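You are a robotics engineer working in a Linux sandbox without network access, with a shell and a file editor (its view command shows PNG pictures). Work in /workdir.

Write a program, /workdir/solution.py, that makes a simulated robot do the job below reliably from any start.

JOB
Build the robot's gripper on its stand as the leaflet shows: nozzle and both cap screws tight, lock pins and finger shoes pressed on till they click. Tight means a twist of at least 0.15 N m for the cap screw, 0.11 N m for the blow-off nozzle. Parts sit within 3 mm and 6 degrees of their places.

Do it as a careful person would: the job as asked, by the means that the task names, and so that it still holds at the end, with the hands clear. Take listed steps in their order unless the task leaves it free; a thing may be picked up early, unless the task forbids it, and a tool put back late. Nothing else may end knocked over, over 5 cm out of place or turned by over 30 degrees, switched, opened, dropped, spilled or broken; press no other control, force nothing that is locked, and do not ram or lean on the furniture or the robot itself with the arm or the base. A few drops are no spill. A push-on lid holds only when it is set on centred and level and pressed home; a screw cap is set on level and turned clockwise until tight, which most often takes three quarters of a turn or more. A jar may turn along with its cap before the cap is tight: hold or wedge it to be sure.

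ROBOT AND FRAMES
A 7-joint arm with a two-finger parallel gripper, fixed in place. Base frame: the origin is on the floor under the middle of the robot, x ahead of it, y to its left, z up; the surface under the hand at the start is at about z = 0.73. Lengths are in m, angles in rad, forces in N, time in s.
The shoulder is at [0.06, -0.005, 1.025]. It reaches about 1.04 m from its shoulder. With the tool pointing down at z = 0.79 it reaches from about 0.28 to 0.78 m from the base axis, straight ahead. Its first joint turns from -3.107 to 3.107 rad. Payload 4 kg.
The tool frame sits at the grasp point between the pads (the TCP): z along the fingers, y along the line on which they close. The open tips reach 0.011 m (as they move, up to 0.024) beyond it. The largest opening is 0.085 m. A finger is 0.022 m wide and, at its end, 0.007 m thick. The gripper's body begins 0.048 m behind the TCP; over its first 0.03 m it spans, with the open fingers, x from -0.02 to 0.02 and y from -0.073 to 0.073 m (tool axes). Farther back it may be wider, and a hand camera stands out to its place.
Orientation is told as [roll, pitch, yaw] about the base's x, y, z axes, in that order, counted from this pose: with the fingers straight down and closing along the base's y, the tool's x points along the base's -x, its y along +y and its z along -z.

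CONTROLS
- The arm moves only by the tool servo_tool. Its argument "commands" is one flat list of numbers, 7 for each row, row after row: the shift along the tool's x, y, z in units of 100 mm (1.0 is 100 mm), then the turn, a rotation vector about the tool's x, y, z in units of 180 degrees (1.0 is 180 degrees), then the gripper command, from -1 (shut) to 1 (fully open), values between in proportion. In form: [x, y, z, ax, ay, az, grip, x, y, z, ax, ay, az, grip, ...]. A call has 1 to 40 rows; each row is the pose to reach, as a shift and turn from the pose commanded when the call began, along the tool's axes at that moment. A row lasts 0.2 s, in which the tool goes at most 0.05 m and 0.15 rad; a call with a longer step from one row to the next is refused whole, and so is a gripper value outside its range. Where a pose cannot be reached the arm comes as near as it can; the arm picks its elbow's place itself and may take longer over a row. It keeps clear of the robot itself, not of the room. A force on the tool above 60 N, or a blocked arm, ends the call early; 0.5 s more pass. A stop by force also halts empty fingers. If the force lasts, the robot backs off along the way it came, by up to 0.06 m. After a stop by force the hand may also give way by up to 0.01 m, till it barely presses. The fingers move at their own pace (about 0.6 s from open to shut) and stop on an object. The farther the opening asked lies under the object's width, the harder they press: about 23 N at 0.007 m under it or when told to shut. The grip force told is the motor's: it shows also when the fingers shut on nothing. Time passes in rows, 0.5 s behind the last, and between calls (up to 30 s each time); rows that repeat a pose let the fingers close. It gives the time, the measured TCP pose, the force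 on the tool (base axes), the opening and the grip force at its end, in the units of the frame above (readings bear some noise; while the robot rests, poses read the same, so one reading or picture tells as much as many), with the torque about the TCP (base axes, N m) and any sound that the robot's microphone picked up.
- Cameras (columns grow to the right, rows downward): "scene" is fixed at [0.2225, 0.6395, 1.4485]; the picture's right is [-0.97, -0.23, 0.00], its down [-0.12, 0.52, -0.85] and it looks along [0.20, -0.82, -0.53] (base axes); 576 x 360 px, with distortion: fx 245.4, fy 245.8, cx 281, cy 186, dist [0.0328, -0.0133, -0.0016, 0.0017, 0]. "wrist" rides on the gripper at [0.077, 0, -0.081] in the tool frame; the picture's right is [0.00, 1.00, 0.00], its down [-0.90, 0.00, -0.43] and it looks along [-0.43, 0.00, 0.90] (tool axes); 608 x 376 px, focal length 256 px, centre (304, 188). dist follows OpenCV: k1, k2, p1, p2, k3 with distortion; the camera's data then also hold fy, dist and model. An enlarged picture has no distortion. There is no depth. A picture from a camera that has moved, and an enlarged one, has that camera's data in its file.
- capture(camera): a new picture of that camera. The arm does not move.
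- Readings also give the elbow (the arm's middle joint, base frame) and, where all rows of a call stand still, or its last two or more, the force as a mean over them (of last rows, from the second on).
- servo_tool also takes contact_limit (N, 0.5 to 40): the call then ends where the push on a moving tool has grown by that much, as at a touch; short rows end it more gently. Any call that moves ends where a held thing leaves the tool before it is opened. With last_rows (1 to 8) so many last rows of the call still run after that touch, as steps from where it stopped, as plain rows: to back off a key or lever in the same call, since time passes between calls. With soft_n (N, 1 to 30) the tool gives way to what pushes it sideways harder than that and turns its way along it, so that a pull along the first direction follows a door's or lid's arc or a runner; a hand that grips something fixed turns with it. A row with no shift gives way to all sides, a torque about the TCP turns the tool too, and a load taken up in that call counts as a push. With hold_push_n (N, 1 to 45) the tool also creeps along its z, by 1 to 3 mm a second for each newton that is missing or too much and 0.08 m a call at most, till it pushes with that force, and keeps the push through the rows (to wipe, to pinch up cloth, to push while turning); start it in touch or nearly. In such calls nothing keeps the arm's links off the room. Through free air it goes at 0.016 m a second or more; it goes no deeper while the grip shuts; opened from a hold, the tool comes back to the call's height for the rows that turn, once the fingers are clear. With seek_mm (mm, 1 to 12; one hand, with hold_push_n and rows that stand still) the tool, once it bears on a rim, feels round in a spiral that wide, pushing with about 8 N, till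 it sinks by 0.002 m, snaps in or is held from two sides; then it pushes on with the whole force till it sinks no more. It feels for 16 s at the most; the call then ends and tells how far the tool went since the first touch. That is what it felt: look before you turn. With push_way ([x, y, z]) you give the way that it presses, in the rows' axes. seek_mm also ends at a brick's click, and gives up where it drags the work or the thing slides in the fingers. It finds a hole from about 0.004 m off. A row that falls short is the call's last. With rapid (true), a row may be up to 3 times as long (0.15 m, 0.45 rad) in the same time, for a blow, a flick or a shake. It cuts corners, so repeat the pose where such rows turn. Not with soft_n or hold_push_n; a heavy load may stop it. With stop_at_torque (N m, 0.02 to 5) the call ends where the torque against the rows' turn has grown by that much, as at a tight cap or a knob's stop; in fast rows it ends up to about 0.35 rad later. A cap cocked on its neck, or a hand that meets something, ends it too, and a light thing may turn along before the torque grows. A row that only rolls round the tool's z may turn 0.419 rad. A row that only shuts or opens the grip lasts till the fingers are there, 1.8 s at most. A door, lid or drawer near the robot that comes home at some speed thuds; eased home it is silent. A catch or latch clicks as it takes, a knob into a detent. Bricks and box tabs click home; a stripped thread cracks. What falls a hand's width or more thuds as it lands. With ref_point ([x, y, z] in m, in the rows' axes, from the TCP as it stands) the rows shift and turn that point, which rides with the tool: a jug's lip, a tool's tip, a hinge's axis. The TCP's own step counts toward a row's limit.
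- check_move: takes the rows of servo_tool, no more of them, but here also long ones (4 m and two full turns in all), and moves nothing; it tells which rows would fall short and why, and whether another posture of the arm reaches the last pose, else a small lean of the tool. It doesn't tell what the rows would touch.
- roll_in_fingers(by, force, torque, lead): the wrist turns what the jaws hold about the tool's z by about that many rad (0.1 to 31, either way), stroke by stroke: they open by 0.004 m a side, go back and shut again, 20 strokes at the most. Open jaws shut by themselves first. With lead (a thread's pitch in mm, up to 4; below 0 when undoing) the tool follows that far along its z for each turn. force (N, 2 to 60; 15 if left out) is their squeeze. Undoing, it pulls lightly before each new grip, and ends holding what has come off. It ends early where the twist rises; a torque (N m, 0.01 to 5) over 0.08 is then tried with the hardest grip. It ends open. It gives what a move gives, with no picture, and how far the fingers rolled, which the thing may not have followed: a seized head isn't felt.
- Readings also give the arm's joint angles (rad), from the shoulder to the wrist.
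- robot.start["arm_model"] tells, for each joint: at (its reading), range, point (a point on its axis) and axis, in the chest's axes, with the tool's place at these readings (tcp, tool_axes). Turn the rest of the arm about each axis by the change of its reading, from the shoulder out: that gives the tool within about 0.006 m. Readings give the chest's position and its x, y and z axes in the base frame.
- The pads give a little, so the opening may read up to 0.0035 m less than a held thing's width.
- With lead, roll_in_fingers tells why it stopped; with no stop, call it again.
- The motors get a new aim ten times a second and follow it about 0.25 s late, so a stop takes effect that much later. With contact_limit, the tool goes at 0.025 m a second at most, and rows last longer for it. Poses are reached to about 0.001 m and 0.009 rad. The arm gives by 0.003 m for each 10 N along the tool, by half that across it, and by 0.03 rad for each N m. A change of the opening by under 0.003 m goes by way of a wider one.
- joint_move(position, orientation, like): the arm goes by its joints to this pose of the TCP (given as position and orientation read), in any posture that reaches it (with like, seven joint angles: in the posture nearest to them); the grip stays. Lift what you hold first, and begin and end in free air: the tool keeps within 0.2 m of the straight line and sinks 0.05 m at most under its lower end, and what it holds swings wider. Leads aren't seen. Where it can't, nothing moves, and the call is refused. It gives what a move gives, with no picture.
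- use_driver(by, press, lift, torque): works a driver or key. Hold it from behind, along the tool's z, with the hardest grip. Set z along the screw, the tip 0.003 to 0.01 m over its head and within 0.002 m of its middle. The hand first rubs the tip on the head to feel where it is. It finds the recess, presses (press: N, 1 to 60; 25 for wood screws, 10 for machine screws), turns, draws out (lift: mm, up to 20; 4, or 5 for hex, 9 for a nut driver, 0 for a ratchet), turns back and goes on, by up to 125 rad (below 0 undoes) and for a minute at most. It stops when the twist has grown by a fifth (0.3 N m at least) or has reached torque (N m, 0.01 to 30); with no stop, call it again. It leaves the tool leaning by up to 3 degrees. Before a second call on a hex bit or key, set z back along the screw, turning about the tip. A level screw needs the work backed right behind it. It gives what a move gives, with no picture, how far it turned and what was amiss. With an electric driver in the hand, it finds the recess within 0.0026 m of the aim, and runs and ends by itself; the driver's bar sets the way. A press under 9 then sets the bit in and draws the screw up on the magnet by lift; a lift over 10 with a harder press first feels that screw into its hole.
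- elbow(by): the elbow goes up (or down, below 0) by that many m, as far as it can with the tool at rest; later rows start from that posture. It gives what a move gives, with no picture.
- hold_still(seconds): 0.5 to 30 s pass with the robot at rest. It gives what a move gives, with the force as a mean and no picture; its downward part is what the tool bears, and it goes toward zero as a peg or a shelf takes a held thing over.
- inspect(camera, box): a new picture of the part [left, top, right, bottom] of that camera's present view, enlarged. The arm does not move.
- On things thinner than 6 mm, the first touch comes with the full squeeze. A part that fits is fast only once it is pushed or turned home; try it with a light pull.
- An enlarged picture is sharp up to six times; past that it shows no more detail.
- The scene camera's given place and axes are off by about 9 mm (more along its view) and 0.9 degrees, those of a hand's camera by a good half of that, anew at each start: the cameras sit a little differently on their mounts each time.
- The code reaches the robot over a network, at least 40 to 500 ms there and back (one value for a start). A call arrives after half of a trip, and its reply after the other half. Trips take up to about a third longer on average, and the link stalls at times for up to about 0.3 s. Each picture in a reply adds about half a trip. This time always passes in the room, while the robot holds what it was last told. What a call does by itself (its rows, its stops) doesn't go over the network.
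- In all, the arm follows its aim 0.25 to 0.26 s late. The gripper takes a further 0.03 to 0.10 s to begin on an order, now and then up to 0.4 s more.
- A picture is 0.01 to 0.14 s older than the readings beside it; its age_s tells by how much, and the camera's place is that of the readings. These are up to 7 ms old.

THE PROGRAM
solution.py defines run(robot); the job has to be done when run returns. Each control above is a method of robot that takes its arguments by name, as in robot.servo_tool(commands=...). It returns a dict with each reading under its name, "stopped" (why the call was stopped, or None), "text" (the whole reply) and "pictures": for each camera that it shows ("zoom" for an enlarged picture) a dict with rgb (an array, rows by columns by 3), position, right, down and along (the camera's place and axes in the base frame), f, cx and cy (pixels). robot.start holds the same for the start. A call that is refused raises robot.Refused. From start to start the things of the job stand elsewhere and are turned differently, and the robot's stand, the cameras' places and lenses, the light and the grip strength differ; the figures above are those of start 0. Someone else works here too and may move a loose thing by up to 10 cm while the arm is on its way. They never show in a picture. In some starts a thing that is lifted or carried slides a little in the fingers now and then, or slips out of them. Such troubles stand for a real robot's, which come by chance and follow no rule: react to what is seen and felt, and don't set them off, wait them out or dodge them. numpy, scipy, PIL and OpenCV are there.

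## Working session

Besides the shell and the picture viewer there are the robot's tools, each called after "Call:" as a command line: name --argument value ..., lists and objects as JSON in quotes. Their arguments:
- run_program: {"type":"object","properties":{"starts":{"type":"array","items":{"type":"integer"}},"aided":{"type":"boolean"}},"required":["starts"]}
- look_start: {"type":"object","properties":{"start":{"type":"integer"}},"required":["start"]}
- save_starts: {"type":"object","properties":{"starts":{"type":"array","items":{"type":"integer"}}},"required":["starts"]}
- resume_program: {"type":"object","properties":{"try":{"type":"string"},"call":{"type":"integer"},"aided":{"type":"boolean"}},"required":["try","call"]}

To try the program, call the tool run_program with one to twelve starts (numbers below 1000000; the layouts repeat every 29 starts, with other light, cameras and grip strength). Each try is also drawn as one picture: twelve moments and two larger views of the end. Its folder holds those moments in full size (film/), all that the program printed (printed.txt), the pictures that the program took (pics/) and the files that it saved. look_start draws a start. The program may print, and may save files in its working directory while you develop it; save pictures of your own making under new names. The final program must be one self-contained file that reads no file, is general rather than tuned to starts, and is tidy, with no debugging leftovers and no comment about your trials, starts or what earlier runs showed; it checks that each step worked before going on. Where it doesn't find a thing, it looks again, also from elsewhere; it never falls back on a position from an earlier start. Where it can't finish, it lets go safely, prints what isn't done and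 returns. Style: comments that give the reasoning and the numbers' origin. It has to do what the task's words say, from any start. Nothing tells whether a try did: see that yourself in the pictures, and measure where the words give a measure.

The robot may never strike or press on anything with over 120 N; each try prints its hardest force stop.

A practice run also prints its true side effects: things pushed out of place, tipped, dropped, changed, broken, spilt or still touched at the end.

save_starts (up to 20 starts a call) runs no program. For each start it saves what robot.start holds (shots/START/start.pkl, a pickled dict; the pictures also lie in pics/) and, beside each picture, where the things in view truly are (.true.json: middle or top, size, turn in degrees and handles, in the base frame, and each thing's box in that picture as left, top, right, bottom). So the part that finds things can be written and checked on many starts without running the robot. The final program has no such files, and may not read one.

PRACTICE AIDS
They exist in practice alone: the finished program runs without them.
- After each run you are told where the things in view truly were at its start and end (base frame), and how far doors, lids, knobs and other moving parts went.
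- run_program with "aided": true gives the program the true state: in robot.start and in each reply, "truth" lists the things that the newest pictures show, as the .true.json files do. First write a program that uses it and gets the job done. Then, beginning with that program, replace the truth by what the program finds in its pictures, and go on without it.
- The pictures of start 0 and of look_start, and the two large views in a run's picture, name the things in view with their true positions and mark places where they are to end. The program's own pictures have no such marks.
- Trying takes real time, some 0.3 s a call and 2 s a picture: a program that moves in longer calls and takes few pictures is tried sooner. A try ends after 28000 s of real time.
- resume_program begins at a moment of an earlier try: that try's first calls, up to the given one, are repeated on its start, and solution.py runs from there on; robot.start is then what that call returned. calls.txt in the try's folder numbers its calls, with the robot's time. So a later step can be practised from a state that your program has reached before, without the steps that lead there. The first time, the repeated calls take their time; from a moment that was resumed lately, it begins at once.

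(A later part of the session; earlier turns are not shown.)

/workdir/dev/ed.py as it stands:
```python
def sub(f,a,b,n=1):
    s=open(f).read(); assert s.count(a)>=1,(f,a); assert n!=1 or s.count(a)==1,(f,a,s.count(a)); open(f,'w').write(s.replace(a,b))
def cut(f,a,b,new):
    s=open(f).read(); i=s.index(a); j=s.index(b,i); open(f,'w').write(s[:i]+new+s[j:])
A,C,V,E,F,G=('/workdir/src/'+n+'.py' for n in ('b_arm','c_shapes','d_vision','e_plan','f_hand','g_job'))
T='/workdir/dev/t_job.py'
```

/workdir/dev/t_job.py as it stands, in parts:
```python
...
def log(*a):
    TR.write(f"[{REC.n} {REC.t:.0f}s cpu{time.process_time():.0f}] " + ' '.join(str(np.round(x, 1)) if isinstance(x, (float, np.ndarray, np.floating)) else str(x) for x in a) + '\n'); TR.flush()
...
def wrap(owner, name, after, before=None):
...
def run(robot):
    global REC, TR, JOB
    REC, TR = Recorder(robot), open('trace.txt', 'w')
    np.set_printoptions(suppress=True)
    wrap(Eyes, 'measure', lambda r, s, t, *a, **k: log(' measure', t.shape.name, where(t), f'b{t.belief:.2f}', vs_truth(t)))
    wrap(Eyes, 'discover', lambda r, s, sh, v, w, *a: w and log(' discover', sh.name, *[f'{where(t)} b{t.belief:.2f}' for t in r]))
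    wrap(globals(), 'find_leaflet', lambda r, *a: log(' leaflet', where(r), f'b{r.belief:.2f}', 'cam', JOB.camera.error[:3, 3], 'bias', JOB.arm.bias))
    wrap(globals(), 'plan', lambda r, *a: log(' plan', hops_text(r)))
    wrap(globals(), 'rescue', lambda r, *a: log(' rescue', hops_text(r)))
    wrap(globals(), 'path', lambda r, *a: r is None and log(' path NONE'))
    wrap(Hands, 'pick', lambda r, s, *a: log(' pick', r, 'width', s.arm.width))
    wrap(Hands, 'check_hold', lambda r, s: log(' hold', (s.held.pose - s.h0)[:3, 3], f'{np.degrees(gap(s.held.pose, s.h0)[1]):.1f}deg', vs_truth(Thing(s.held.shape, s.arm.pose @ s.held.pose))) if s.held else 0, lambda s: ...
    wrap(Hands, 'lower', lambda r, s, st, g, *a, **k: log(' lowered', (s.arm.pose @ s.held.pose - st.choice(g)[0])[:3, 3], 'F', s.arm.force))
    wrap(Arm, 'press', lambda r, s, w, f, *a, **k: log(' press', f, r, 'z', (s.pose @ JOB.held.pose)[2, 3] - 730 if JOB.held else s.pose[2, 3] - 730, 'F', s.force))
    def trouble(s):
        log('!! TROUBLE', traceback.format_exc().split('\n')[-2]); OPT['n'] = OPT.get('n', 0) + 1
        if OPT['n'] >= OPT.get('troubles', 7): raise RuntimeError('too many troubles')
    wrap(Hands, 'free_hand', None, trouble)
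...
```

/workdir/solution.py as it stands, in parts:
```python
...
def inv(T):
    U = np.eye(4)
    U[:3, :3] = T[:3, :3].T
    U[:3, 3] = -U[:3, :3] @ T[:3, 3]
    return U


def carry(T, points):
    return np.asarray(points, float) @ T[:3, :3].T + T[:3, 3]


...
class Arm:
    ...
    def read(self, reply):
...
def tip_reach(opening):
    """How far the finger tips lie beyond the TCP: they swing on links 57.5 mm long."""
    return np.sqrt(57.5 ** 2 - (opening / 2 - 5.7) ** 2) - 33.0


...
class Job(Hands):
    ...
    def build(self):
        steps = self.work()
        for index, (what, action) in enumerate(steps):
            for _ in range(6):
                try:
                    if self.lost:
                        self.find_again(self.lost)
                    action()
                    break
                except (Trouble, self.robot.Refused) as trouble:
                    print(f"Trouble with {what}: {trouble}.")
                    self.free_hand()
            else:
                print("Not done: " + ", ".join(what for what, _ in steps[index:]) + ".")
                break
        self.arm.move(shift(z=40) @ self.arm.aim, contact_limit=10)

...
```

```bash
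cd /workdir; cat > /tmp/e.py <<'EOF'
exec(open('/workdir/dev/ed.py').read())
sub(T,"    wrap(globals(), 'path',","""    wrap(globals(), 'sweep', lambda r, *a: log(' sweep', r and [carry(inv(JOB.stand.pose) @ P, (0, r[2] / 2 + 4, tip_reach(r[2]))).round(1) for P in r[:2]], r and r[2]))
    wrap(Hands, 'nudge', lambda r, s, p: log(' nudged'))
    wrap(globals(), 'path',""")
sub(G,"for _ in range(6):\n                try:","for _ in range(8):\n                try:")
EOF
python3 /tmp/e.py; echo "OPT.update(last=1)" > dev/o.py; python3 dev/build.py dev/t_job.py dev/o.py; python3 -m py_compile solution.py; cat src/d_vision.py
```

```text
# ---------------------------------------------------------------- seeing

# A colour is (a, b, light): the logs of red / green, blue / green and the brightness. Pictures are
# first scaled till the bench mat has its usual RGB, which cancels the camera's cast and exposure.
# Then grey has a = b = 0 and the mat has light = 0.
MAT_RGB = np.array([92, 112, 91], np.float32)
# Per material: two ends of the line of its hues, its range of light and its usual light.
LOOKS = np.array([
    (-0.21, -0.23, -0.15, -0.15, -0.9, 0.2, 0.0),     # MAT
    (-0.09, -0.03, -0.03, 0.02, -0.6, 0.2, -0.1),     # SLATE
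    (0.03, -0.16, 0.02, -0.05, -0.3, 0.9, 0.5),       # CREAM
    (0.03, -0.14, 0.00, 0.00, -0.9, 0.9, 0.5),        # PAPER
    (-0.04, -0.03, 0.02, 0.05, -4.0, -0.3, -0.8),     # BLACK
    (-0.03, -0.03, 0.02, 0.02, 0.3, 2.0, 0.6),        # BRIGHT
    (-0.17, -0.17, 0.00, 0.02, -1.6, 0.6, -0.5),      # MIRROR
    (-0.17, -0.17, 0.00, 0.02, -1.6, 0.3, -0.45),     # DIM
    (0.04, -0.13, 0.00, 0.00, -0.6, 0.7, -0.1),       # SHEEN
    (-0.17, -0.17, 0.00, 0.02, -4.0, 0.0, -0.9),      # HOLE
    (-0.19, 0.20, -0.60, 0.55, -1.2, 0.4, 0.0),       # BLUE
    (0.25, -0.09, 1.25, -0.22, -1.2, 0.4, 0.0),       # RED
    (0.30, -0.27, 0.72, -0.90, -0.9, 0.5, 0.0),       # ORANGE
    (0.08, -0.40, 0.18, -1.50, -0.9, 0.7, 0.0),       # YELLOW
    (0.10, -0.30, 0.33, -1.30, -0.9, 0.7, 0.0),       # BRASS
    (-0.42, -0.34, -1.10, -0.64, -1.0, 0.4, 0.0)])    # GREEN


def misfit(colours, material):
    """From 0 (looks like the material) to 1 (not at all); material may differ pixel by pixel."""
    look = LOOKS[material]
    start, line = look[..., :2], look[..., 2:4] - look[..., :2]
    hue, light = colours[..., :2], colours[..., 2]
    along = np.clip(((hue - start) * line).sum(-1) / (line ** 2).sum(-1), 0, 1)
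    nearest = start + along[..., None] * line
    leeway = 0.05 + 0.14 * np.linalg.norm(nearest, axis=-1) + 0.12 * np.maximum(-light - 0.5, 0)
    off = ((hue - nearest) ** 2).sum(-1) / leeway ** 2
    off += ((light - np.clip(light, look[..., 4], look[..., 5])) / 0.22) ** 2
    floor = np.where((material >= MIRROR) & (material <= HOLE), 0.25, 0.0)      # these fit too much
    return floor + (1 - floor) * (1 - np.exp(-off))


def tones(colours):
    """Colours with the saturation squashed, so that a thing's lit and shaded sides read alike."""
    hue = colours[..., :2]
    return np.concatenate([hue / np.sqrt((hue ** 2).sum(-1, keepdims=True) + 0.09), 0.7 * colours[..., 2:]], -1)


def contrasts():
    """For each two materials the step in tones to be expected between them; zero where none is sure."""
    usual = tones(np.c_[(LOOKS[:, :2] + LOOKS[:, 2:4]) / 2, LOOKS[:, 6]])
    table = np.zeros((HAND + 1, HAND + 1, 3))
    for a, b in itertools.permutations(range(len(LOOKS)), 2):
        step = usual[a] - usual[b]
        if HOLE in (a, b):
            step = step * (0, 0, 1) * (not {a, b} & {MAT, BLACK, *VAGUE})
        elif max(a, b) >= BLUE:
            step = step * (1, 1, BLACK in (a, b))
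        elif MIRROR in (a, b):
            step = step * (BRIGHT in (a, b))
        elif {a, b} == {SHEEN, MAT}:
            step = step * (1, 1, 0)
        elif DIM in (a, b):
            step = step * (0, 0, 1) * (not {a, b} & {SLATE, BLACK})
        table[a, b] = step * (np.linalg.norm(step) > 0.25)
    return table


CONTRAST = contrasts()


class Camera:
    """What all wrist pictures share: the errors of the mount and of the height, and the colour of the mat."""

    MOUNT = frame((0, 1, 0), (-0.4303, 0, 0.9027), (76.9, 0, -81.5))

    def __init__(self, rgb):
        self.error, self.rise = np.eye(4), 0.0
        pixels = rgb[::4, ::4].reshape(-1, 3).astype(np.float32)
        green = (pixels[:, 1] > 1.07 * pixels[:, 0]) & (pixels[:, 1] > 1.11 * pixels[:, 2])
        self.gain = MAT_RGB / np.median(pixels[green if green.any() else ~green], axis=0)


class View:
    """One picture of the wrist camera."""

    def __init__(self, picture, camera, opening):
        self.rgb, self.f, self.camera = picture["rgb"], picture["f"], camera
        self.centre = np.array([picture["cx"], picture["cy"]]) - 0.5
        self.size = np.array(self.rgb.shape[1::-1])
        self.given = frame(picture["right"], picture["along"], np.array(picture["position"]) * 1000)
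        self.hand = Thing(hand_shape(round(opening), round(opening)), shift(z=camera.rise) @ self.given @ inv(camera.MOUNT))
        self.exposure = 0.0
        sample = self.colour_of(self.rgb[::6, ::6])
        mat = np.linalg.norm(sample[..., :2] - self.colour_of(MAT_RGB / camera.gain)[:2], axis=-1) < 0.05
        if mat.mean() > 0.25:
            self.exposure = float(np.clip(np.percentile(sample[mat, 2], 60), -0.3, 0.3))

    @property
    def pose(self):
        return shift(z=self.camera.rise) @ self.given @ self.camera.error

    def colour_of(self, rgb):
        scaled = np.minimum(rgb * self.camera.gain, 255 * self.camera.gain.min())       # burnt-out white stays white
        red, green, blue = np.moveaxis(np.log(scaled + 8), -1, 0)                       # 8 calms the grain in black
        light = (red + green + blue) / 3 - np.log(MAT_RGB + 8).mean() - self.exposure
        return np.stack([red - green, blue - green, light], -1)

    def colours(self, pixels, blur=1):
        rgb = cv2.blur(self.rgb, (blur, blur)) if blur > 1 else self.rgb
        return self.colour_of(cv2.remap(rgb, pixels.astype(np.float32), None, cv2.INTER_LINEAR,
                                        borderMode=cv2.BORDER_REPLICATE))

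    def pixels(self, points):
        local = carry(inv(self.pose), points)
        return self.centre + self.f * local[..., :2] / np.maximum(local[..., 2:], 1.0)

    def rays(self, pixels):
        flat = (np.asarray(pixels, float) - self.centre) / self.f
        return unit(np.concatenate([flat, np.ones_like(flat[..., :1])], -1)) @ self.pose[:3, :3].T

    def within(self, pixels, margin=0.0):
        return ((pixels >= margin) & (pixels <= self.size - 1 - margin)).all(-1)

    def grain(self, point):
        """The size of a pixel at the point."""
        return max(carry(inv(self.pose), point)[2], 1.0) / self.f

    def shows(self, thing):
        """Whether a good part of the thing is in the picture."""
        return bool(self.within(self.pixels(thing.middle), -0.3 * thing.shape.radius / self.grain(thing.middle)))


class Outline:
    """The edges of a thing that should be seen in a view, and the search for them."""

    def __init__(self, thing, view, others):
        self.thing, self.view, self.grain = thing, view, view.grain(thing.middle)
        eye, scene = view.pose[:3, 3], [thing, view.hand, *others]
        flanks = thing.shape.flanks(carry(inv(thing.pose), eye))
        points, ways = (np.vstack(pair) for pair in zip(thing.shape.edges, flanks))
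        world = carry(thing.pose, points)
        pixels, far = view.pixels(world), np.linalg.norm(world - eye, axis=1)
        along = view.pixels(carry(thing.pose, points + ways)) - pixels
        keep = view.within(pixels, 3) & (np.linalg.norm(along, axis=1) * self.grain > 0.15)
        keep[keep] = cast(scene, eye, unit(world[keep] - eye))[0] > far[keep] - 0.4
        points, pixels, far, normals = points[keep], pixels[keep], far[keep], unit(along[keep])[:, ::-1] * (1, -1)
        aside = normals * max(1.5, 0.7 / self.grain)
        length, material, owner = (x.reshape(2, -1) for x in
                                   cast(scene, eye, view.rays(np.vstack([pixels + aside, pixels - aside]))))
        steps = CONTRAST[material[0], material[1]]
        keep = steps.any(1) & (owner == 0).any(0) & ((owner == 0) | (length > far - 3)).all(0)
        self.points, self.normals, self.steps = points[keep], normals[keep], steps[keep]
        self.pair = (material.min(0) * HAND + material.max(0))[keep]
        self.outward = np.sign(material[0] - material[1])[keep]

    def search(self, reach):
        """How far (mm) along its normal each edge is found, and how strong it is (1: as expected)."""
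        stride = max(1.0, reach / self.grain / 8)
        offsets = np.arange(-2 - (n := max(2, round(reach / self.grain / stride))), n + 3) * stride
        pixels = self.view.pixels(carry(self.thing.pose, self.points))
        profile = tones(self.view.colours(pixels[:, None] + self.normals[:, None] * offsets[:, None]))
        signal = (profile * self.steps[:, None]).sum(2) / (self.steps ** 2).sum(1)[:, None]
        rise = (signal[:, 4:] + 2 * signal[:, 3:-1] - 2 * signal[:, 1:-3] - signal[:, :-4]) / 3
        offsets, each = offsets[2:-2], np.arange(len(rise))
        peaks = np.where((rise[:, 1:-1] >= rise[:, 2:]) & (rise[:, 1:-1] >= rise[:, :-2]), rise[:, 1:-1], 0)
        best = 1 + (np.minimum(peaks, 0.8) * np.exp(-(offsets[1:-1] / offsets[-1]) ** 2)).argmax(1)
        before, top, after = (rise[each, best + k] for k in (-1, 0, 1))
        fine = np.clip((after - before) / np.maximum(2 * (2 * top - after - before), 1e-6), -0.5, 0.5)
        return (offsets[best] + fine * stride) * self.grain, peaks[each, best - 1]

    def agreement(self):
        """The share of the edges that is found where it should be."""
        leeway = max(0.6, 1.2 * self.grain)
        offset, strength = self.search(2 * leeway)
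        return float(np.mean(np.clip(strength / 0.35, 0, 1) * np.exp(-0.5 * (offset / leeway) ** 2)))


def fit(thing, views, others, reach, leeway=(20, 20, 0.2, 0.002, 0.002, 1), calibrate=False):
    """Moves the thing till its edges lie on those in the views; returns the share that does.

    reach (mm) is how far off it may be. leeway tells how freely it shifts along and turns about
    the base's axes; the default is that of a thing at rest on a known surface. With calibrate, the error
    of the camera's mount is found as well.
    """
    spread = np.r_[leeway, (6, 6, 6, 0.012, 0.012, 0.012) if calibrate else ()]
    moved, outlines = np.zeros(len(spread)), []
    for round_, reach in enumerate(np.geomspace(max(reach, 1.0), 0.8, 3 + int(2 * np.log(max(reach, 1.0))))):
        if round_ % 2 == 0:
            outlines = [o for o in (Outline(thing, v, others) for v in views if v.shows(thing)) if len(o.points) > 5]
        if not outlines:
            return 0.0
        # Blur and bevels move all edges between two materials alike; each such pair gets its own unknown.
        pairs = np.unique(np.concatenate([o.pair for o in outlines]))
        rows, errors, weights, scales = [], [], [], []
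        for o in outlines:
            offset, strength = o.search(reach)
            world, C = carry(thing.pose, o.points), o.view.pose
            local = carry(inv(C), world)
            normal = np.c_[o.normals, -(o.normals * local[:, :2]).sum(1) / local[:, 2]]
            normal *= o.view.f * o.grain / local[:, 2:]
            way = normal @ C[:3, :3].T
            mount = [-normal, np.cross(normal, local)] if calibrate else []
            rows.append(np.hstack([way, np.cross(world - thing.middle, way), *mount,
                                   (o.pair[:, None] == pairs) * o.outward[:, None]]))
            errors.append(offset)
            sigma = max(0.15, 0.6 * o.grain)
            weights.append(np.clip(strength / 0.5, 0, 1) ** 2 * min(1, 30 / len(offset)) / sigma ** 2)
            scales.append(np.full(len(offset), max(reach / 3, sigma)))
        J, error, weight, scale = np.vstack(rows), *map(np.concatenate, (errors, weights, scales))
        prior = np.r_[spread, np.full(len(pairs), 0.25)] ** -2
        step = np.zeros(J.shape[1])
        for widen in (3, 1.5, 1, 1):
            w = weight / (1 + ((error - J @ step) / scale / widen) ** 2) ** 2
            step = np.linalg.solve(J.T @ (J * w[:, None]) + np.diag(prior),
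                                   J.T @ (w * error) - prior * np.r_[moved, np.zeros(len(pairs))])
        moved += step[:len(moved)]
        middle, twist, axis = thing.middle, step[3:6], thing.pose[:3, 2]
        twist -= axis * (twist @ axis) * thing.shape.spins
        thing.pose = shift(*middle + step[:3]) @ turn(*twist) @ shift(*-middle) @ thing.pose
        if calibrate:
            camera = views[0].camera
            camera.error = camera.error @ shift(*step[6:9]) @ turn(*step[9:12])
    return float(np.average([o.agreement() for o in outlines], weights=[len(o.points) for o in outlines]))


class Patch:
    """A coarse cut-out of a view round a point, to try how well a shape would explain it."""

    def __init__(self, view, point, shape, others, span=0.0):
        self.eye, self.shape = view.pose[:3, 3], shape
        grain = max(shape.radius / 16, view.grain(point))
        self.half, self.slack = int(shape.radius / grain) + 3, int(span / grain)
        steps = np.arange(-self.half - self.slack, self.half + self.slack + 1) * grain
        across = frame(view.pose[:3, 0], point - self.eye, point)
        points = carry(across, np.dstack([*np.meshgrid(steps, steps), np.zeros((len(steps),) * 2)]))
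        self.rays, pixels = unit(points - self.eye), view.pixels(points)
        colours = view.colours(pixels, int(grain / view.grain(point)) | 1)
        self.length, material, _ = (x.reshape(pixels.shape[:2]) for x in
                                    cast([view.hand, *others], self.eye, self.rays.reshape(-1, 3)))
        self.seen = view.within(pixels) & (material != HAND)
        self.unexplained = misfit(colours, np.where(self.seen, material, MAT)) * self.seen
        materials = {*shape.solids[:, 7].astype(int), *shape.marks[:, 4].astype(int)}
        materials = materials - {STEEL} | {BRIGHT, *VAGUE} if STEEL in materials else materials
        self.gains = {m: np.maximum(self.unexplained - misfit(colours, m), 0 if m in VAGUE else -1) * self.seen
                      for m in materials}

    def match(self, pose):
        """The pose shifted level to where it explains most, and how much that is (1: all of the shape)."""
        thing, size = Thing(self.shape, pose), 2 * self.half + 1
        window = np.s_[self.slack:self.slack + size, self.slack:self.slack + size]
        length, material, _ = (x.reshape(size, size) for x in cast([thing], self.eye, self.rays[window].reshape(-1, 3)))
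        inside = np.isfinite(length) & ((length < self.length[window]) | (self.slack > 0))
        # What is left unexplained right beside the shape speaks against it.
        border = cv2.dilate(inside.astype(np.uint8), np.ones((5, 5), np.uint8)) > inside
        layers = [(gain, inside & (material == m)) for m, gain in self.gains.items()]
        score = sum(cv2.matchTemplate(image.astype(np.float32), mask.astype(np.float32), cv2.TM_CCORR)
                    for image, mask in layers + [(-0.4 * self.unexplained, border)])
        row, column = np.unravel_index(score.argmax(), score.shape)
        ray = self.rays[row + self.half, column + self.half]
        middle = self.eye + ray * (thing.middle[2] - self.eye[2]) / ray[2]
        telling = inside & self.seen[window] & ~np.isin(material, VAGUE)
        return shift(*middle - thing.middle) @ pose, score.max(), int(telling.sum())


def explains(thing, views, others):
    """How much better the views are understood with the thing than without: 1 is as much as can be."""
    gain = area = 0.0
    for view in views:
        _, score, pixels = Patch(view, thing.middle, thing.shape, others).match(thing.pose)
        gain, area = gain + score, area + pixels
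    return gain / max(area, 20)


def belief(thing, views, others, reach, **options):
    """Fits the thing and tells how surely it is there, by its edges and by its colours.

    Where the robot has put a part itself, the edges count for more: steel may have the colour of what is under it.
    """
    edges = fit(thing, views, others, reach, **options)
    colours = explains(thing, [v for v in views if v.shows(thing)], others) / 0.4
    return edges * float(np.clip(colours, 0.7 * thing.placed, 1))


def blobs(view, material, things, smallest, largest):
    """Rays to the middles of the stains of a material that the things do not account for."""
    rgb = cv2.resize(view.rgb, None, fx=0.5, fy=0.5, interpolation=cv2.INTER_AREA)
    colours = view.colour_of(rgb)
    wrong = misfit(colours, material)
    rows, columns = np.nonzero(wrong < 0.5)
    expected = cast([view.hand, *things], view.pose[:3, 3], view.rays(2 * np.c_[columns, rows] + 0.5))[1]
    better = misfit(colours[rows, columns], np.minimum(expected, GREEN)) - wrong[rows, columns] > 0.35
    mask = np.zeros(wrong.shape, np.uint8)
    mask[rows, columns] = better & (expected != HAND) & (expected != PAPER)
    mask = cv2.morphologyEx(mask, cv2.MORPH_OPEN, np.ones((2, 2), np.uint8))
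    _, _, stats, centres = cv2.connectedComponentsWithStats(cv2.dilate(mask, np.ones((3, 3), np.uint8)))
    found = []
    for (left, top, width, height, area), centre in zip(stats[1:], centres[1:]):
        ray = view.rays(2 * centre + 0.5)
        if ray[2] < -0.4:
            area = area * (2 * view.grain(view.pose[:3, 3] + ray * (BENCH - view.pose[2, 3]) / ray[2])) ** 2
            cut = min(left, top) == 0 or left + width == mask.shape[1] or top + height == mask.shape[0]
            if smallest < area < largest:
                found.append((ray, area, cut))
    return found


SURE, LIKELY = 0.5, 0.2         # beliefs: true finds mostly score over 0.6, look-alikes under 0.3
LYING, UPSIDE_DOWN = turn(y=PI / 2), turn(x=PI)
# Per shape: the material that gives it away, the middle and area of that material's stain, and
# the ways in which it can lie besides standing.
SIGNS = {
    STAND: (BRIGHT, (0, 0, 40), 5000, []),
    TRAY: (CREAM, (0, 0, 28), 28000, []),
    HOLDER: (CREAM, (0, 0, 30), 2400, []),
    KEY: (GREEN, (0, 0, 116), 1500, [turn(x=1.515), turn(x=1.25), turn(x=1.88)]),      # flat, or propped at an end
    PLATE: (BLUE, (16, 0, 10), 10000, []),
    BODY: (BLACK, (0, -10, 35), 2500, [turn(x=-PI / 2)]),
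    FINGER: (BRIGHT, (0, 0, 20), 600, [turn(x=PI / 2), turn(x=-PI / 2), turn(y=-PI / 2), turn(y=2.1)]),
    NOZZLE: (BRASS, (0, 0, 45), 600, [LYING]),
    SHOE: (ORANGE, (0, 0, 10), 450, [LYING, turn(x=PI / 2)]),
    SENSOR: (YELLOW, (0, 0, 32), 250, [turn(y=1.62), UPSIDE_DOWN]),
    PIN: (RED, (0, 0, 27), 270, [LYING, UPSIDE_DOWN]),
    SCREW: (BLACK, (0, 0, 20), 150, [turn(y=1.39), UPSIDE_DOWN]),
    DOWEL: (BRIGHT, (0, 0, 25), 100, [LYING])}


def at_rest(shape, rest):
    """The pose of the shape, turned like this, on a surface at height 0."""
    return shift(z=-carry(rest, shape.skin)[:, 2].min()) @ rest


def supported(thing, things):
    """The pose of a loose thing shifted up or down till it rests on the bench, on a flat top or in its hole of the tray.

    In any other hole, whose depth is not known, it stays where it is.
    """
    lowest, floor = thing.skin()[:, 2].min(), BENCH
    standing = thing.pose[2, 2] > 0.6
    above = np.r_[(thing.pose[:3, 3] if standing else thing.middle)[:2], thing.middle[2] + 10]
    for below in (t for t in things if t.shape in (STAND, TRAY, PLATE, HOLDER)):
        (length,), (material,), _ = cast([below], above, -UP[None])
        floor = max(floor, above[2] - length)
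        if below.shape is TRAY and thing.shape.name in TRAY_HOLES and standing:
            holes, radius, depth = TRAY_HOLES[thing.shape.name]
            if np.linalg.norm(carry(inv(below.pose), above)[:2] - holes, axis=1).min() < radius:
                return shift(z=BENCH + 28 - depth - lowest) @ thing.pose
        if material == HOLE and standing and lowest < floor:
            return thing.pose
    return shift(z=floor - lowest) @ thing.pose


def guesses(shape, view, ray, things):
    """Poses that would put a stain of the shape on this ray, the likeliest first."""
    _, stain, _, rests = SIGNS[shape]
    eye, starts = view.pose[:3, 3], []
    for rest in [at_rest(shape, rest) for rest in (np.eye(4), *rests)]:
        lowered, heights = eye - carry(rest, stain)[2] * UP, [BENCH]
        for floor in (t for t in things if t.shape in (STAND, TRAY, PLATE, HOLDER)):
            length = cast([floor], lowered, ray[None])[0][0]
            heights += [lowered[2] + ray[2] * length] if np.isfinite(length) else []
            if floor.shape is TRAY and shape.name in TRAY_HOLES and rest[2, 2] > 0.9:
                if floor.distance(eye + ray[None] * (BENCH + 28 - lowered[2]) / ray[2])[0] < 25:
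                    heights.append(BENCH + 28 - TRAY_HOLES[shape.name][2])
        starts += [shift(z=height) @ rest for height in heights]
    ranked = []
    for start in starts:
        point = eye + ray * (carry(start, shape.middle)[2] - eye[2]) / ray[2]
        patch = Patch(view, point, shape, things, span=max(8, 0.6 * shape.radius))
        yaws = [0] if shape.spins and abs(start[2, 2]) > 0.9 else np.arange(0, 2 * PI, PI / 12)
        poses = [turn(z=yaw) @ start for yaw in yaws]
        matches = [patch.match(shift(*point - carry(pose, shape.middle)) @ pose)[:2] for pose in poses]
        ranked += sorted(matches, key=lambda match: -match[1])[:2 if rests else 4]
    best = max(score for _, score in ranked)
    ranked.sort(key=lambda match: -match[1] * (1.5 if match[0][2, 2] > 0.9 else 1))
    return [pose for pose, score in ranked[:6] if score > 0.45 * best > 0]


def best_views(thing, views, count=4):
    return sorted((v for v in views if v.within(v.pixels(thing.middle), 8)), key=lambda v: v.grain(thing.middle))[:count]


def search(shape, views, things, wanted, allowed=lambda point: True):
    """Likely things of this shape that the views show besides the known ones, the surest first."""
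    material, _, area, _ = SIGNS[shape]
    seeds = [(cut, -min(size, area) * ray[2] ** 2, view, ray) for view in views
             for ray, size, cut in blobs(view, material, things, area / 5, area * 5)]
    found, tried = [], []
    for _, _, view, ray in sorted(seeds, key=lambda seed: seed[:2]):
        sure = [thing for thing in found if thing.belief > SURE]
        if len(sure) >= wanted or len(tried) >= 24:
            break
        eye = view.pose[:3, 3]
        spot = eye + ray * (BENCH + shape.middle[2] - eye[2]) / ray[2]
        if (not allowed(spot) or sum(np.linalg.norm(spot - old) < shape.radius for old in tried) > 1
                or any(np.linalg.norm(np.cross(t.middle - eye, ray)) < 0.8 * shape.radius for t in sure)):
            continue
        tried.append(spot)
        for pose in guesses(shape, view, ray, things + sure):
            thing = Thing(shape, pose)
            thing.belief = belief(thing, best_views(thing, views), things + sure, 3 + shape.radius / 8,
                                  leeway=(20, 20, 4, 0.002, 0.002, 1)) * (1.0 if thing.upright else 0.75)
            rivals = [f for f in found if np.linalg.norm(f.middle - thing.middle) < 0.9 * shape.radius]
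            if thing.belief > max([LIKELY] + [rival.belief for rival in rivals]):
                found = [f for f in found if f not in rivals] + [thing]
    return sorted(found, key=lambda f: -f.belief)


def find_leaflet(views, stand, things):
    """The leaflet, which leans back by 27 degrees somewhere behind the stand; views[0] is a wide one."""
    leaflet = Thing(LEAFLET, stand.pose @ shift(y=200) @ turn(x=-0.468))
    for span in (200, 60):
        patch, middle = Patch(views[0], leaflet.middle, LEAFLET, things, span), leaflet.middle
        leaflet.pose = max((patch.match(shift(*middle) @ turn(z=yaw) @ shift(*-middle) @ leaflet.pose)
                            for yaw in np.linspace(-1, 1, 9) * span / 500), key=lambda match: match[1])[0]
    leaflet.belief = fit(leaflet, views, things, 25, leeway=(40, 40, 0.2, 0.002, 0.002, 1))
    return leaflet


def hollow(pose, view):
    """Whether the face at the foot of a shoe with this pose is darker in its middle than round its rim."""
    middle, rim = np.mgrid[-2:3, -6:7, 0:1].T[0], np.mgrid[-6:7:12, -9:10, 0:1].T[0]
    middle, rim = (np.median(view.colours(view.pixels(carry(pose, points)))[..., 2]) for points in (middle, rim))
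    return rim - middle > 0.3


def socket_heading(screw, view):
    """The way in which a flat of the screw's socket faces; round the socket's rim it is darkest at the flats."""
    a = np.linspace(0, 2 * PI, 72, endpoint=False)
    rings = carry(screw.pose, (0, 0, 26)) + np.arange(2.7, 4.1, 0.15)[:, None, None] * np.c_[np.cos(a), np.sin(a), 0 * a]
    return np.angle(-(view.colours(view.pixels(rings))[..., 2] * np.exp(6j * a)).sum()) / 6


def find_tip(pose, view):
    """Where the tip of an upright key near this pose is seen against the tray, at the same height; or None.

    The shaft mirrors the tray and is only a little darker, but its edges are sharper than any shadow's.
    """
    def sharp(image):
        return cv2.GaussianBlur(image, (0, 0), 0.4 / grain) - cv2.GaussianBlur(image, (0, 0), 0.15 / grain)

    def bar(low):
        a = (np.arange(6) + 0.5) * PI / 3
        corners = carry(pose, [(3.46 * np.cos(b), 3.46 * np.sin(b), z) for b in a for z in (low, 40)])
        hull = cv2.convexHull(np.int32(16 * (view.pixels(corners) - view.pixels(pose[:3, 3]) + half)))
        return sharp(cv2.fillConvexPoly(np.zeros((2 * half + 1,) * 2, np.float32), hull, 1.0, shift=4))

    grain = view.grain(pose[:3, 3])
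    half = int(5.5 / grain)
    pattern = bar(-40) / 2 - bar(0)         # the sides count against a place where they go on past the tip
    colours = view.colour_of(view.rgb).astype(np.float32)
    handle = cv2.blur(np.float32(colours[..., 0] < -0.3), (half // 3,) * 2) > 0.02
    edges = np.clip(sharp(colours[..., 2]), -0.03, 0.03) * ~handle
    scores = cv2.matchTemplate(edges, pattern, cv2.TM_CCOEFF_NORMED)
    eye, rays = view.pose[:3, 3], view.rays(np.indices(scores.shape)[::-1].reshape(2, -1).T + half)
    tips = eye + rays * (pose[2, 3] - eye[2]) / rays[:, 2:]
    scores = scores.ravel() * (abs((tips - pose[:3, 3]) @ view.hand.pose[:3, 1]) < 3.5)     # the pads allow no more
    return tips[scores.argmax()] if scores.max() > 0.3 else None        # a true tip scores over 0.4
```

Call:
run_program --starts '[83,112,141]' --aided true

```text
start 83: the program ran to its end; ended at 879 s after 336 calls; force stops 0; side effects: none; picture: runs/028_start83/film.png
truly, at the start (base frame, m): adapter plate middle [0.546, -0.375, 0.737], turned 81.0 degrees; gripper body middle [0.667, -0.166, 0.756], turned -107.0 degrees; jaw sensor middle [0.526, 0.087, 0.751], turned 23.0 degrees; gripper finger middle [0.558, -0.15, 0.758], turned -143.0 degrees; steel dowel middle [0.527, -0.009, 0.743], turned -3.0 degrees; jaw sensor middle [0.63, 0.152, 0.751], turned 28.0 degrees; gripper finger middle [0.764, -0.273, 0.758], turned -70.0 degrees; cap screw middle [0.614, 0.099, 0.745], turned 46.0 degrees; lock pin middle [0.71, 0.05, 0.747], turned 169.0 degrees; finger shoe middle [0.642, 0.328, 0.767], turned -61.0 degrees; cap screw middle [0.58, -0.099, 0.743], turned 154.0 degrees; lock pin middle [0.73, 0.199, 0.747], turned 138.0 degrees; finger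 shoe middle [0.589, 0.269, 0.767], turned 148.0 degrees; blow-off nozzle middle [0.653, 0.219, 0.788], turned -90.0 degrees; t-handle hex key middle [0.748, -0.185, 0.796], turned -90.0 degrees
truly, at the end (base frame, m): adapter plate middle [0.546, -0.375, 0.737], turned 81.0 degrees; gripper body middle [0.667, -0.166, 0.756], turned -107.0 degrees; steel dowel middle [0.739, 0.162, 0.743], turned -71.0 degrees; jaw sensor middle [0.526, 0.087, 0.751], turned 23.0 degrees; gripper finger middle [0.558, -0.15, 0.758], turned -143.0 degrees; jaw sensor middle [0.63, 0.152, 0.751], turned 28.0 degrees; gripper finger middle [0.764, -0.273, 0.758], turned -70.0 degrees; cap screw middle [0.674, 0.083, 0.741], turned 88.0 degrees; lock pin middle [0.71, 0.05, 0.747], turned 169.0 degrees; finger shoe middle [0.642, 0.328, 0.767], turned -61.0 degrees; lock pin middle [0.73, 0.199, 0.747], turned 138.0 degrees; finger shoe middle [0.589, 0.269, 0.767], turned 148.0 degrees; blow-off nozzle middle [0.653, 0.219, 0.788], turned -90.0 degrees; t-handle hex key middle [0.748, -0.185, 0.796], turned -90.0 degrees; leaflet middle [0.932, 0.153, 0.863], turned -93.0 degrees
Trouble with clearing the stand: the cap screw could not be taken up.
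Trouble with clearing the stand: the cap screw is not to be seen.
336 calls, cpu 535

start 112: the program ran to its end; ended at 269 s after 102 calls; force stops 0; side effects: none; picture: runs/028_start112/film.png
truly, at the start (base frame, m): adapter plate middle [0.546, -0.375, 0.737], turned 81.0 degrees; gripper body middle [0.667, -0.166, 0.756], turned -107.0 degrees; jaw sensor middle [0.526, 0.087, 0.751], turned 23.0 degrees; gripper finger middle [0.558, -0.15, 0.758], turned -143.0 degrees; steel dowel middle [0.527, -0.009, 0.743], turned -3.0 degrees; jaw sensor middle [0.63, 0.152, 0.751], turned 28.0 degrees; gripper finger middle [0.764, -0.273, 0.758], turned -70.0 degrees; cap screw middle [0.614, 0.099, 0.745], turned 46.0 degrees; lock pin middle [0.71, 0.05, 0.747], turned 169.0 degrees; finger shoe middle [0.642, 0.328, 0.767], turned -61.0 degrees; cap screw middle [0.58, -0.099, 0.743], turned 154.0 degrees; lock pin middle [0.73, 0.199, 0.747], turned 138.0 degrees; finger shoe middle [0.589, 0.269, 0.767], turned 148.0 degrees; blow-off nozzle middle [0.653, 0.219, 0.788], turned -90.0 degrees; t-handle hex key middle [0.748, -0.185, 0.796], turned -90.0 degrees
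truly, at the end (base frame, m): adapter plate middle [0.546, -0.375, 0.737], turned 81.0 degrees; gripper body middle [0.667, -0.166, 0.756], turned -107.0 degrees; jaw sensor middle [0.526, 0.087, 0.751], turned 23.0 degrees; gripper finger middle [0.558, -0.15, 0.758], turned -143.0 degrees; jaw sensor middle [0.63, 0.152, 0.751], turned 28.0 degrees; gripper finger middle [0.764, -0.273, 0.758], turned -70.0 degrees; cap screw middle [0.428, 0.347, 0.735], turned -69.0 degrees; lock pin middle [0.71, 0.05, 0.747], turned 169.0 degrees; finger shoe middle [0.589, 0.269, 0.767], turned 148.0 degrees; blow-off nozzle middle [0.653, 0.219, 0.788], turned -90.0 degrees
Trouble with clearing the stand: the cap screw stays 6 mm above its place.
102 calls, cpu 187

start 141: the program ran to its end; ended at 514 s after 183 calls; force stops 0; side effects: none; picture: runs/028_start141/film.png
truly, at the start (base frame, m): adapter plate middle [0.546, -0.375, 0.737], turned 81.0 degrees; gripper body middle [0.667, -0.166, 0.756], turned -107.0 degrees; steel dowel middle [0.739, 0.162, 0.743], turned -71.0 degrees; jaw sensor middle [0.526, 0.087, 0.751], turned 23.0 degrees; gripper finger middle [0.558, -0.15, 0.758], turned -143.0 degrees; steel dowel middle [0.527, -0.009, 0.743], turned -3.0 degrees; jaw sensor middle [0.63, 0.152, 0.751], turned 28.0 degrees; gripper finger middle [0.764, -0.273, 0.758], turned -70.0 degrees; cap screw middle [0.614, 0.099, 0.745], turned 46.0 degrees; lock pin middle [0.71, 0.05, 0.747], turned 169.0 degrees; finger shoe middle [0.642, 0.328, 0.767], turned -61.0 degrees; cap screw middle [0.58, -0.099, 0.743], turned 154.0 degrees; lock pin middle [0.73, 0.199, 0.747], turned 138.0 degrees; finger shoe middle [0.589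, 0.269, 0.767], turned 148.0 degrees; blow-off nozzle middle [0.653, 0.219, 0.788], turned -90.0 degrees
truly, at the end (base frame, m): adapter plate middle [0.546, -0.375, 0.737], turned 81.0 degrees; gripper body middle [0.667, -0.166, 0.756], turned -107.0 degrees; steel dowel middle [0.739, 0.162, 0.743], turned -71.0 degrees; jaw sensor middle [0.526, 0.087, 0.751], turned 23.0 degrees; gripper finger middle [0.558, -0.15, 0.758], turned -143.0 degrees; steel dowel middle [0.527, -0.009, 0.743], turned -3.0 degrees; jaw sensor middle [0.63, 0.152, 0.751], turned 28.0 degrees; gripper finger middle [0.764, -0.273, 0.758], turned -70.0 degrees; cap screw middle [0.557, 0.263, 0.76], turned -43.0 degrees; lock pin middle [0.71, 0.05, 0.747], turned 169.0 degrees; finger shoe middle [0.642, 0.328, 0.767], turned -61.0 degrees; cap screw middle [0.58, -0.099, 0.743], turned 154.0 degrees; lock pin middle [0.73, 0.199, 0.747], turned 138.0 degrees; finger shoe middle [0.589, 0.269, 0.767], turned 148.0 degrees; blow-off nozzle middle [0.653, 0.219, 0.788], turned -90.0 degrees; tablet computer middle [0.9, 0.495, 0.734], turned -84.0 degrees
Trouble with clearing the stand: the cap screw has left the fingers.
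183 calls, cpu 352
```

```bash
cd /workdir; for s in 83 112 141; do echo "--- $s"; awk '/== 1/{p=1} p' runs/028_start$s/trace.txt | cut -c1-190; done
```

```text
--- 83
[115 229s cpu53] == 1 clearing the stand
[119 236s cpu54]  measure cap screw [-54.  -0.  15.] b0.89 err [-0.   0.1 -0.2] tilt 79/80
[119 236s cpu54]  measure cap screw [-54.  -0.  16.] b0.83 err [0.  0.2 1.2] tilt 82/80
[119 236s cpu76]  plan NONE
[119 236s cpu86]  rescue NONE
[119 236s cpu150]  sweep [array([-56.2, -30.3,  15.9]), array([-55.6,  36. ,  15.9])] 58
[122 277s cpu150]    . servo_tool {'contact_limit': 4} | stopped in row 14: the force on the tool changed by as much as was asked; the commanded pose now lies on the row's line, as far along
[124 280s cpu150]  nudged
[128 285s cpu151]  measure cap screw [-58.   1.  25.] b0.12 err [-11.7   3.3   9.8] tilt 90/80
[128 285s cpu151]  measure cap screw [-60.   4.  16.] b0.18 err [-9.1  5.7  1.5] tilt 90/80
[128 285s cpu153]  measure cap screw [-61.   7.   6.] b0.77 err [-5.9  6.2 -9.2] tilt 0/80
[128 285s cpu154]  measure cap screw [-59.   6.  23.] b0.52 err [-6.8  4.6  8. ] tilt 0/80
[128 285s cpu170]  plan NONE
[128 285s cpu183]  plan 0/0 w13 o25/25 c0.0/0.0 at[-0. -7.]
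[128 285s cpu183]  rescue 16/2 w13 o24/25 c0.0/0.0 at[-6. -3.]
[138 335s cpu183]  pick False width 24.0
[142 343s cpu184]  measure cap screw [-61.   6.  11.] b0.58 err [-6.8  6.3 -3.5] tilt 0/80
[142 343s cpu184]  measure cap screw [-60.   5.  23.] b0.46 err [-7.2  4.8  8. ] tilt 11/80
[142 343s cpu186]  measure cap screw [-55.  12.  15.] b0.88 err [-0.7  0.6 -0.1] tilt 80/80
[142 343s cpu186]  measure cap screw [-55.  12.  16.] b0.84 err [-0.9  0.4  0.8] tilt 79/80
[142 343s cpu206]  plan 21/58 w13 o25/25 c1.2/1.0 at[ 0. -2.]
[142 343s cpu206]  rescue 10/11 w26 o32/38 c0.0/1.9 at[-7. -4.]
[150 381s cpu207]  pick False width 31.5
[150 381s cpu270]  sweep [array([-56.4, -18.1,  15.6]), array([-54.8,  48.1,  15.6])] 60
[153 420s cpu270]    . servo_tool {'contact_limit': 4} | stopped in row 7: the force on the tool changed by as much as was asked; the commanded pose now lies on the row's line, as far along 
[155 424s cpu270]  nudged
[159 429s cpu270]  measure cap screw [-52.  13.  15.] b0.84 err [-0.9 -0.3  0.5] tilt 80/80
[159 429s cpu270]  measure cap screw [-52.  13.  16.] b0.85 err [-0.9 -0.3  0.9] tilt 82/80
[159 429s cpu293]  plan NONE
[159 429s cpu309]  plan 10/72 w13 o25/25 c0.8/2.2 at[ 0. -2.]
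[159 429s cpu309]  rescue 11/10 w26 o31/38 c0.0/1.6 at[-6. -4.]
[167 474s cpu309]  pick False width 30.8
[167 474s cpu309] !! TROUBLE <run_path>.Trouble: the cap screw could not be taken up
[169 477s cpu309] == 1 clearing the stand
[175 486s cpu309]  measure cap screw [-53.  13.  16.] b0.86 err [-0.9 -0.2  0.7] tilt 81/80
[175 486s cpu309]  measure cap screw [-53.  13.  16.] b0.86 err [-0.9 -0.2  0.7] tilt 81/80
[175 486s cpu332]  plan NONE
[175 486s cpu346]  plan 61/38 w13 o25/25 c2.6/0.7 at[-7. -2.]
[175 486s cpu346]  rescue 11/11 w26 o29/38 c0.0/1.1 at[-6. -4.]
[183 531s cpu347]  pick False width 29.2
[187 537s cpu347]  measure cap screw [-52.  13.  15.] b0.86 err [-0.8 -0.3  0.3] tilt 81/80
[187 537s cpu347]  measure cap screw [-52.  13.  16.] b0.84 err [-0.8 -0.3  0.7] tilt 82/80
[187 537s cpu366]  plan NONE
[187 537s cpu378]  rescue NONE
[187 537s cpu437]  sweep [array([-56.1, -17. ,  14.2]), array([-54.9,  49.8,  14.2])] 18
[190 576s cpu437]    . servo_tool {'contact_limit': 4} | stopped in row 7: the force on the tool changed by as much as was asked; the commanded pose now lies on the row's line, as far along 
[192 580s cpu437]  nudged
[198 588s cpu438]  measure cap screw [-50.  14.  15.] b0.86 err [-0.9 -0.4  0.3] tilt 80/79
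[198 588s cpu438]  measure cap screw [-50.  14.  16.] b0.84 err [-1.  -0.4  0.8] tilt 81/79
[198 588s cpu452]  plan 60/38 w13 o25/25 c2.7/0.7 at[-7. -2.]
[198 588s cpu452]  rescue 12/12 w26 o26/38 c0.0/1.1 at[-6. -3.]
[206 618s cpu452]  pick False width 26.2
[206 618s cpu510]  sweep [array([-56.5, -16. ,  14.8]), array([-53.4,  47.1,  14.8])] 59
[211 665s cpu511]  nudged
[215 672s cpu511]  measure cap screw [-48.  15.  17.] b0.00 err [-44.6  10.    5.7] tilt 81/45
[215 672s cpu511]  measure cap screw [-47.  14.  16.] b0.00 err [-45.5   9.4   4.6] tilt 81/45
[215 672s cpu513]  discover cap screw
[225 690s cpu515]  measure cap screw [-42.  54.   3.] b0.59 err [-6.   4.5 -8.3] tilt 0/45
[225 690s cpu515]  measure cap screw [-41.  53.  23.] b0.11 err [-6.7  3.5 12. ] tilt 0/45
[225 690s cpu516]  measure cap screw [-42.  54.   3.] b0.59 err [-6.   4.5 -8.2] tilt 0/45
[225 690s cpu517]  measure cap screw [-41.  53.  23.] b0.11 err [-6.7  3.5 12. ] tilt 0/45
[225 690s cpu517]  discover cap screw
[273 767s cpu520]  measure cap screw [-42.  53.   2.] b0.60 err [-6.2  4.5 -8.7] tilt 0/45
[273 767s cpu521]  measure cap screw [-41.  53.  23.] b0.14 err [-6.6  3.5 12. ] tilt 0/45
[273 767s cpu522]  measure cap screw [-42.  54.   2.] b0.61 err [-6.1  4.5 -8.7] tilt 0/45
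[273 767s cpu523]  measure cap screw [-41.  53.  23.] b0.14 err [-6.6  3.5 12. ] tilt 0/45
[273 767s cpu523]  discover cap screw
[273 767s cpu523] !! TROUBLE <run_path>.Trouble: the cap screw is not to be seen
[275 772s cpu523]  discover cap screw
[285 789s cpu525]  measure cap screw [-44.  52.   2.] b0.69 err [-7.5  6.6 -9. ] tilt 10/45
[285 789s cpu525]  measure cap screw [-42.  54.  23.] b0.08 err [-5.2  4.  12.4] tilt 6/45
[285 789s cpu526]  measure cap screw [-42.  54.   3.] b0.59 err [-6.   4.3 -8.1] tilt 0/45
[285 789s cpu527]  measure cap screw [-41.  53.  23.] b0.11 err [-6.4  3.2 12. ] tilt 0/45
[285 789s cpu527]  discover cap screw
[331 865s cpu531]  measure cap screw [-42.  54.   3.] b0.61 err [-6.1  4.3 -7.7] tilt 0/45
[331 865s cpu531]  measure cap screw [-41.  53.  23.] b0.10 err [-6.5  3.1 12. ] tilt 0/45
[331 865s cpu532]  measure cap screw [-43.  54.   6.] b0.68 err [-5.3  5.7 -5. ] tilt 9/45
[331 865s cpu533]  measure cap screw [-42.  53.  13.] b0.48 err [-6.7  4.7  2.4] tilt 6/45
[331 865s cpu533]  discover cap screw [-42.  53.  13.] b0.48
[335 874s cpu533]  measure cap screw [-43.  55.   5.] b0.60 err [-4.3  5.7 -5.5] tilt 11/45
[335 874s cpu533]  measure cap screw [-42.  56.  13.] b0.48 err [-3.3  3.9  2.5] tilt 16/45
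[335 874s cpu535]  measure cap screw [-42.  54.   0.] b0.49 err [ -5.8   4.6 -10.6] tilt 0/45
[335 874s cpu535]  measure cap screw [-41.  53.  23.] b0.17 err [-6.8  3.5 12. ] tilt 0/45
[335 874s cpu535] == 1 clearing the stand
[336 878s cpu535] end
--- 112
[65 133s cpu46] == 1 clearing the stand
[69 144s cpu46]  measure cap screw [-54.  -0.  16.] b0.85 err [-0.2 -0.3  1.1] tilt 82/80
[69 144s cpu46]  measure cap screw [-54.  -0.  16.] b0.86 err [-0.2 -0.4  0.7] tilt 81/80
[69 144s cpu69]  plan NONE
[69 144s cpu80]  rescue NONE
[69 144s cpu146]  sweep [array([-55.7,  29.6,  14.9]), array([-56. , -32.4,  14.9])] 59
[72 186s cpu146]    . servo_tool {'contact_limit': 4} | stopped in row 18: the force on the tool changed by as much as was asked; the commanded pose now lies on the row's line, as far along 
[74 189s cpu146]  nudged
[78 196s cpu146]  measure cap screw [-54.  -4.  18.] b0.05 err [7.5 7.2 2.8] tilt 84/80
[78 196s cpu147]  measure cap screw [-52.  -6.  16.] b0.08 err [5.5 5.3 0.9] tilt 90/80
[78 196s cpu149]  measure cap screw [-47. -12.  16.] b0.92 err [-0.7  0.   0.8] tilt 81/80
[78 196s cpu149]  measure cap screw [-47. -12.  16.] b0.91 err [-0.7 -0.   0.7] tilt 81/80
[78 196s cpu173]  plan NONE
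[78 196s cpu186]  plan 9/72 w13 o25/25 c0.3/2.2 at[ 0. -2.]
[78 196s cpu186]  rescue 1/3 w13 o19/19 c0.0/1.6 at[-1. -6.]
[86 242s cpu186]  pick True width 12.9
[88 246s cpu187]  hold [0. 0. 0.] 0.0deg err [-3.6 -1.6  4.5] tilt 81/41
[89 248s cpu187]    . servo_tool {'contact_limit': 5} | stopped in row 3: the force on the tool changed by as much as was asked; the commanded pose now lies on the row's line, as far along a
[90 249s cpu187]    . servo_tool {'contact_limit': 5} | stopped in row 2: the force on the tool changed by as much as was asked; the commanded pose now lies on the row's line, as far along a
[91 252s cpu187]    . servo_tool {'contact_limit': 7} | stopped in row 8: the force on the tool changed by as much as was asked; the commanded pose now lies on the row's line, as far along a
[91 252s cpu187] !! TROUBLE <run_path>.Trouble: the cap screw stays 6 mm above its place
[94 256s cpu187]  hold [0. 0. 0.] 0.0deg err [-3.1 -1.2  2.7] tilt 81/61
[99 263s cpu187]  lowered [ 1.9  1.4 -0.6] F [0.5 0.  5.2]
[101 267s cpu187] == 1 clearing the stand
[102 269s cpu187] end
--- 141
[63 126s cpu46] == 1 clearing the stand
[67 133s cpu46]  measure cap screw [-54.  -1.  15.] b0.85 err [-0.3 -0.5  0.1] tilt 77/80
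[67 133s cpu46]  measure cap screw [-54.  -0.  16.] b0.84 err [-0.2 -0.5  1.5] tilt 82/80
[67 133s cpu69]  plan NONE
[67 133s cpu79]  rescue NONE
[67 133s cpu142]  sweep [array([-56. , -30.4,  15.9]), array([-56. ,  34.2,  15.9])] 58
[70 174s cpu143]    . servo_tool {'contact_limit': 4} | stopped in row 13: the force on the tool changed by as much as was asked; the commanded pose now lies on the row's line, as far along 
[72 177s cpu143]  nudged
[76 182s cpu143]  measure cap screw [-57.   0.  19.] b0.07 err [-11.7   1.    3.5] tilt 83/80
[76 182s cpu143]  measure cap screw [-59.   3.  16.] b0.20 err [-8.9  3.3  0.8] tilt 90/80
[76 182s cpu145]  measure cap screw [-62.   6.   7.] b0.73 err [-5.7  6.2 -8.4] tilt 0/80
[76 182s cpu146]  measure cap screw [-61.   6.  23.] b0.52 err [-5.4  5.1  8. ] tilt 1/80
[76 182s cpu162]  plan NONE
[76 182s cpu175]  plan 1/0 w13 o25/25 c0.1/0.0 at[-0. -7.]
[76 182s cpu175]  rescue 31/31 w13 o19/25 c0.0/0.8 at[-6. -3.]
[84 226s cpu175]    . servo_tool {'contact_limit': 20} | stopped in row 3: the held thing left the tool; the commanded pose is now the measured one 
[84 226s cpu175] !! TROUBLE <run_path>.Trouble: the cap screw has left the fingers
[86 230s cpu175]  discover cap screw
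[96 245s cpu177]  measure cap screw [-55.  11.  15.] b0.85 err [-1.  -0.2  0.3] tilt 77/80
[96 245s cpu177]  measure cap screw [-55.  11.  16.] b0.82 err [-1.  -0.2  1.5] tilt 82/80
[96 245s cpu177]  discover cap screw [-55.  11.  16.] b0.82
[100 251s cpu178]  measure cap screw [-55.  11.  15.] b0.87 err [-1.1 -0.2 -0. ] tilt 77/80
[100 251s cpu178]  measure cap screw [-55.  11.  16.] b0.82 err [-1.1 -0.2  1.5] tilt 82/80
[100 251s cpu178] == 1 clearing the stand
[104 257s cpu178]  measure cap screw [-55.  11.  16.] b0.87 err [-1.2 -0.1  0.6] tilt 77/80
[104 257s cpu178]  measure cap screw [-55.  11.  17.] b0.84 err [-1.2 -0.1  1.5] tilt 81/80
[104 257s cpu202]  plan NONE
[104 257s cpu219]  plan 60/30 w13 o25/25 c2.6/0.3 at[-7. -2.]
[104 257s cpu219]  rescue 4/4 w26 o34/38 c0.0/0.6 at[-7. -5.]
[112 302s cpu220]  pick False width 33.8
[116 307s cpu220]  measure cap screw [-54.  11.  15.] b0.87 err [-0.5 -0.5 -0.2] tilt 78/80
[116 307s cpu220]  measure cap screw [-54.  11.  16.] b0.82 err [-0.5 -0.4  1.4] tilt 83/80
[116 307s cpu243]  plan NONE
[116 307s cpu258]  plan 59/30 w13 o25/25 c2.6/0.3 at[-7. -2.]
[116 307s cpu258]  rescue 6/6 w26 o35/38 c0.0/0.8 at[-6. -5.]
[126 354s cpu258]  pick False width 34.6
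[130 359s cpu259]  measure cap screw [-52.  11.  17.] b0.80 err [-0.9 -1.1  1.8] tilt 90/80
[130 359s cpu259]  measure cap screw [-52.  11.  17.] b0.80 err [-0.9 -1.1  1.5] tilt 90/80
[130 359s cpu275]  plan 60/30 w13 o25/25 c2.3/0.3 at[-7. -2.]
[130 359s cpu275]  rescue 10/10 w26 o34/38 c0.0/0.8 at[-7. -4.]
[138 391s cpu276]  pick False width 33.6
[138 391s cpu342]  sweep [array([-56.1, -19. ,  14.9]), array([-55.2,  45.4,  14.9])] 58
[143 439s cpu342]  nudged
[149 448s cpu343]  measure cap screw [-53.  16.  15.] b0.00 err [-23.8  15.5   0.4] tilt 90/79
[149 448s cpu343]  measure cap screw [-55.  19.  16.] b0.00 err [-20.6  17.1   1.5] tilt 90/79
[149 448s cpu345]  measure cap screw [-31.  36.   6.] b0.57 err [-3.8 -6.2 -9. ] tilt 0/79
[149 448s cpu345]  measure cap screw [-33.  35.  23.] b0.18 err [-4.9 -5.   8. ] tilt 0/79
[149 448s cpu345]  discover cap screw
[161 470s cpu347]  measure cap screw [-37.  39.  16.] b0.82 err [-1.  -0.6  1.1] tilt 80/79
[161 470s cpu347]  measure cap screw [-37.  39.  16.] b0.83 err [-1.  -0.7  0.9] tilt 79/79
[161 470s cpu347]  discover cap screw [-37.  39.  16.] b0.83
[165 475s cpu348]  measure cap screw [-37.  39.  15.] b0.83 err [-0.8 -0.7  0.2] tilt 80/79
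[165 475s cpu348]  measure cap screw [-37.  39.  16.] b0.81 err [-0.9 -0.6  0.9] tilt 80/79
[165 475s cpu351]  plan 15/65 w13 o19/25 c1.0/1.9 at[ 0. -2.]
[172 493s cpu352]  pick True width 12.7
[176 502s cpu352]  hold [0. 0. 0.] 0.0deg err [-1.  -0.6  1.2] tilt 0/1
[180 508s cpu352]  lowered [ 0.1 -0.4 -1.7] F [ 1.   0.8 -0.2]
[183 514s cpu352] end
```

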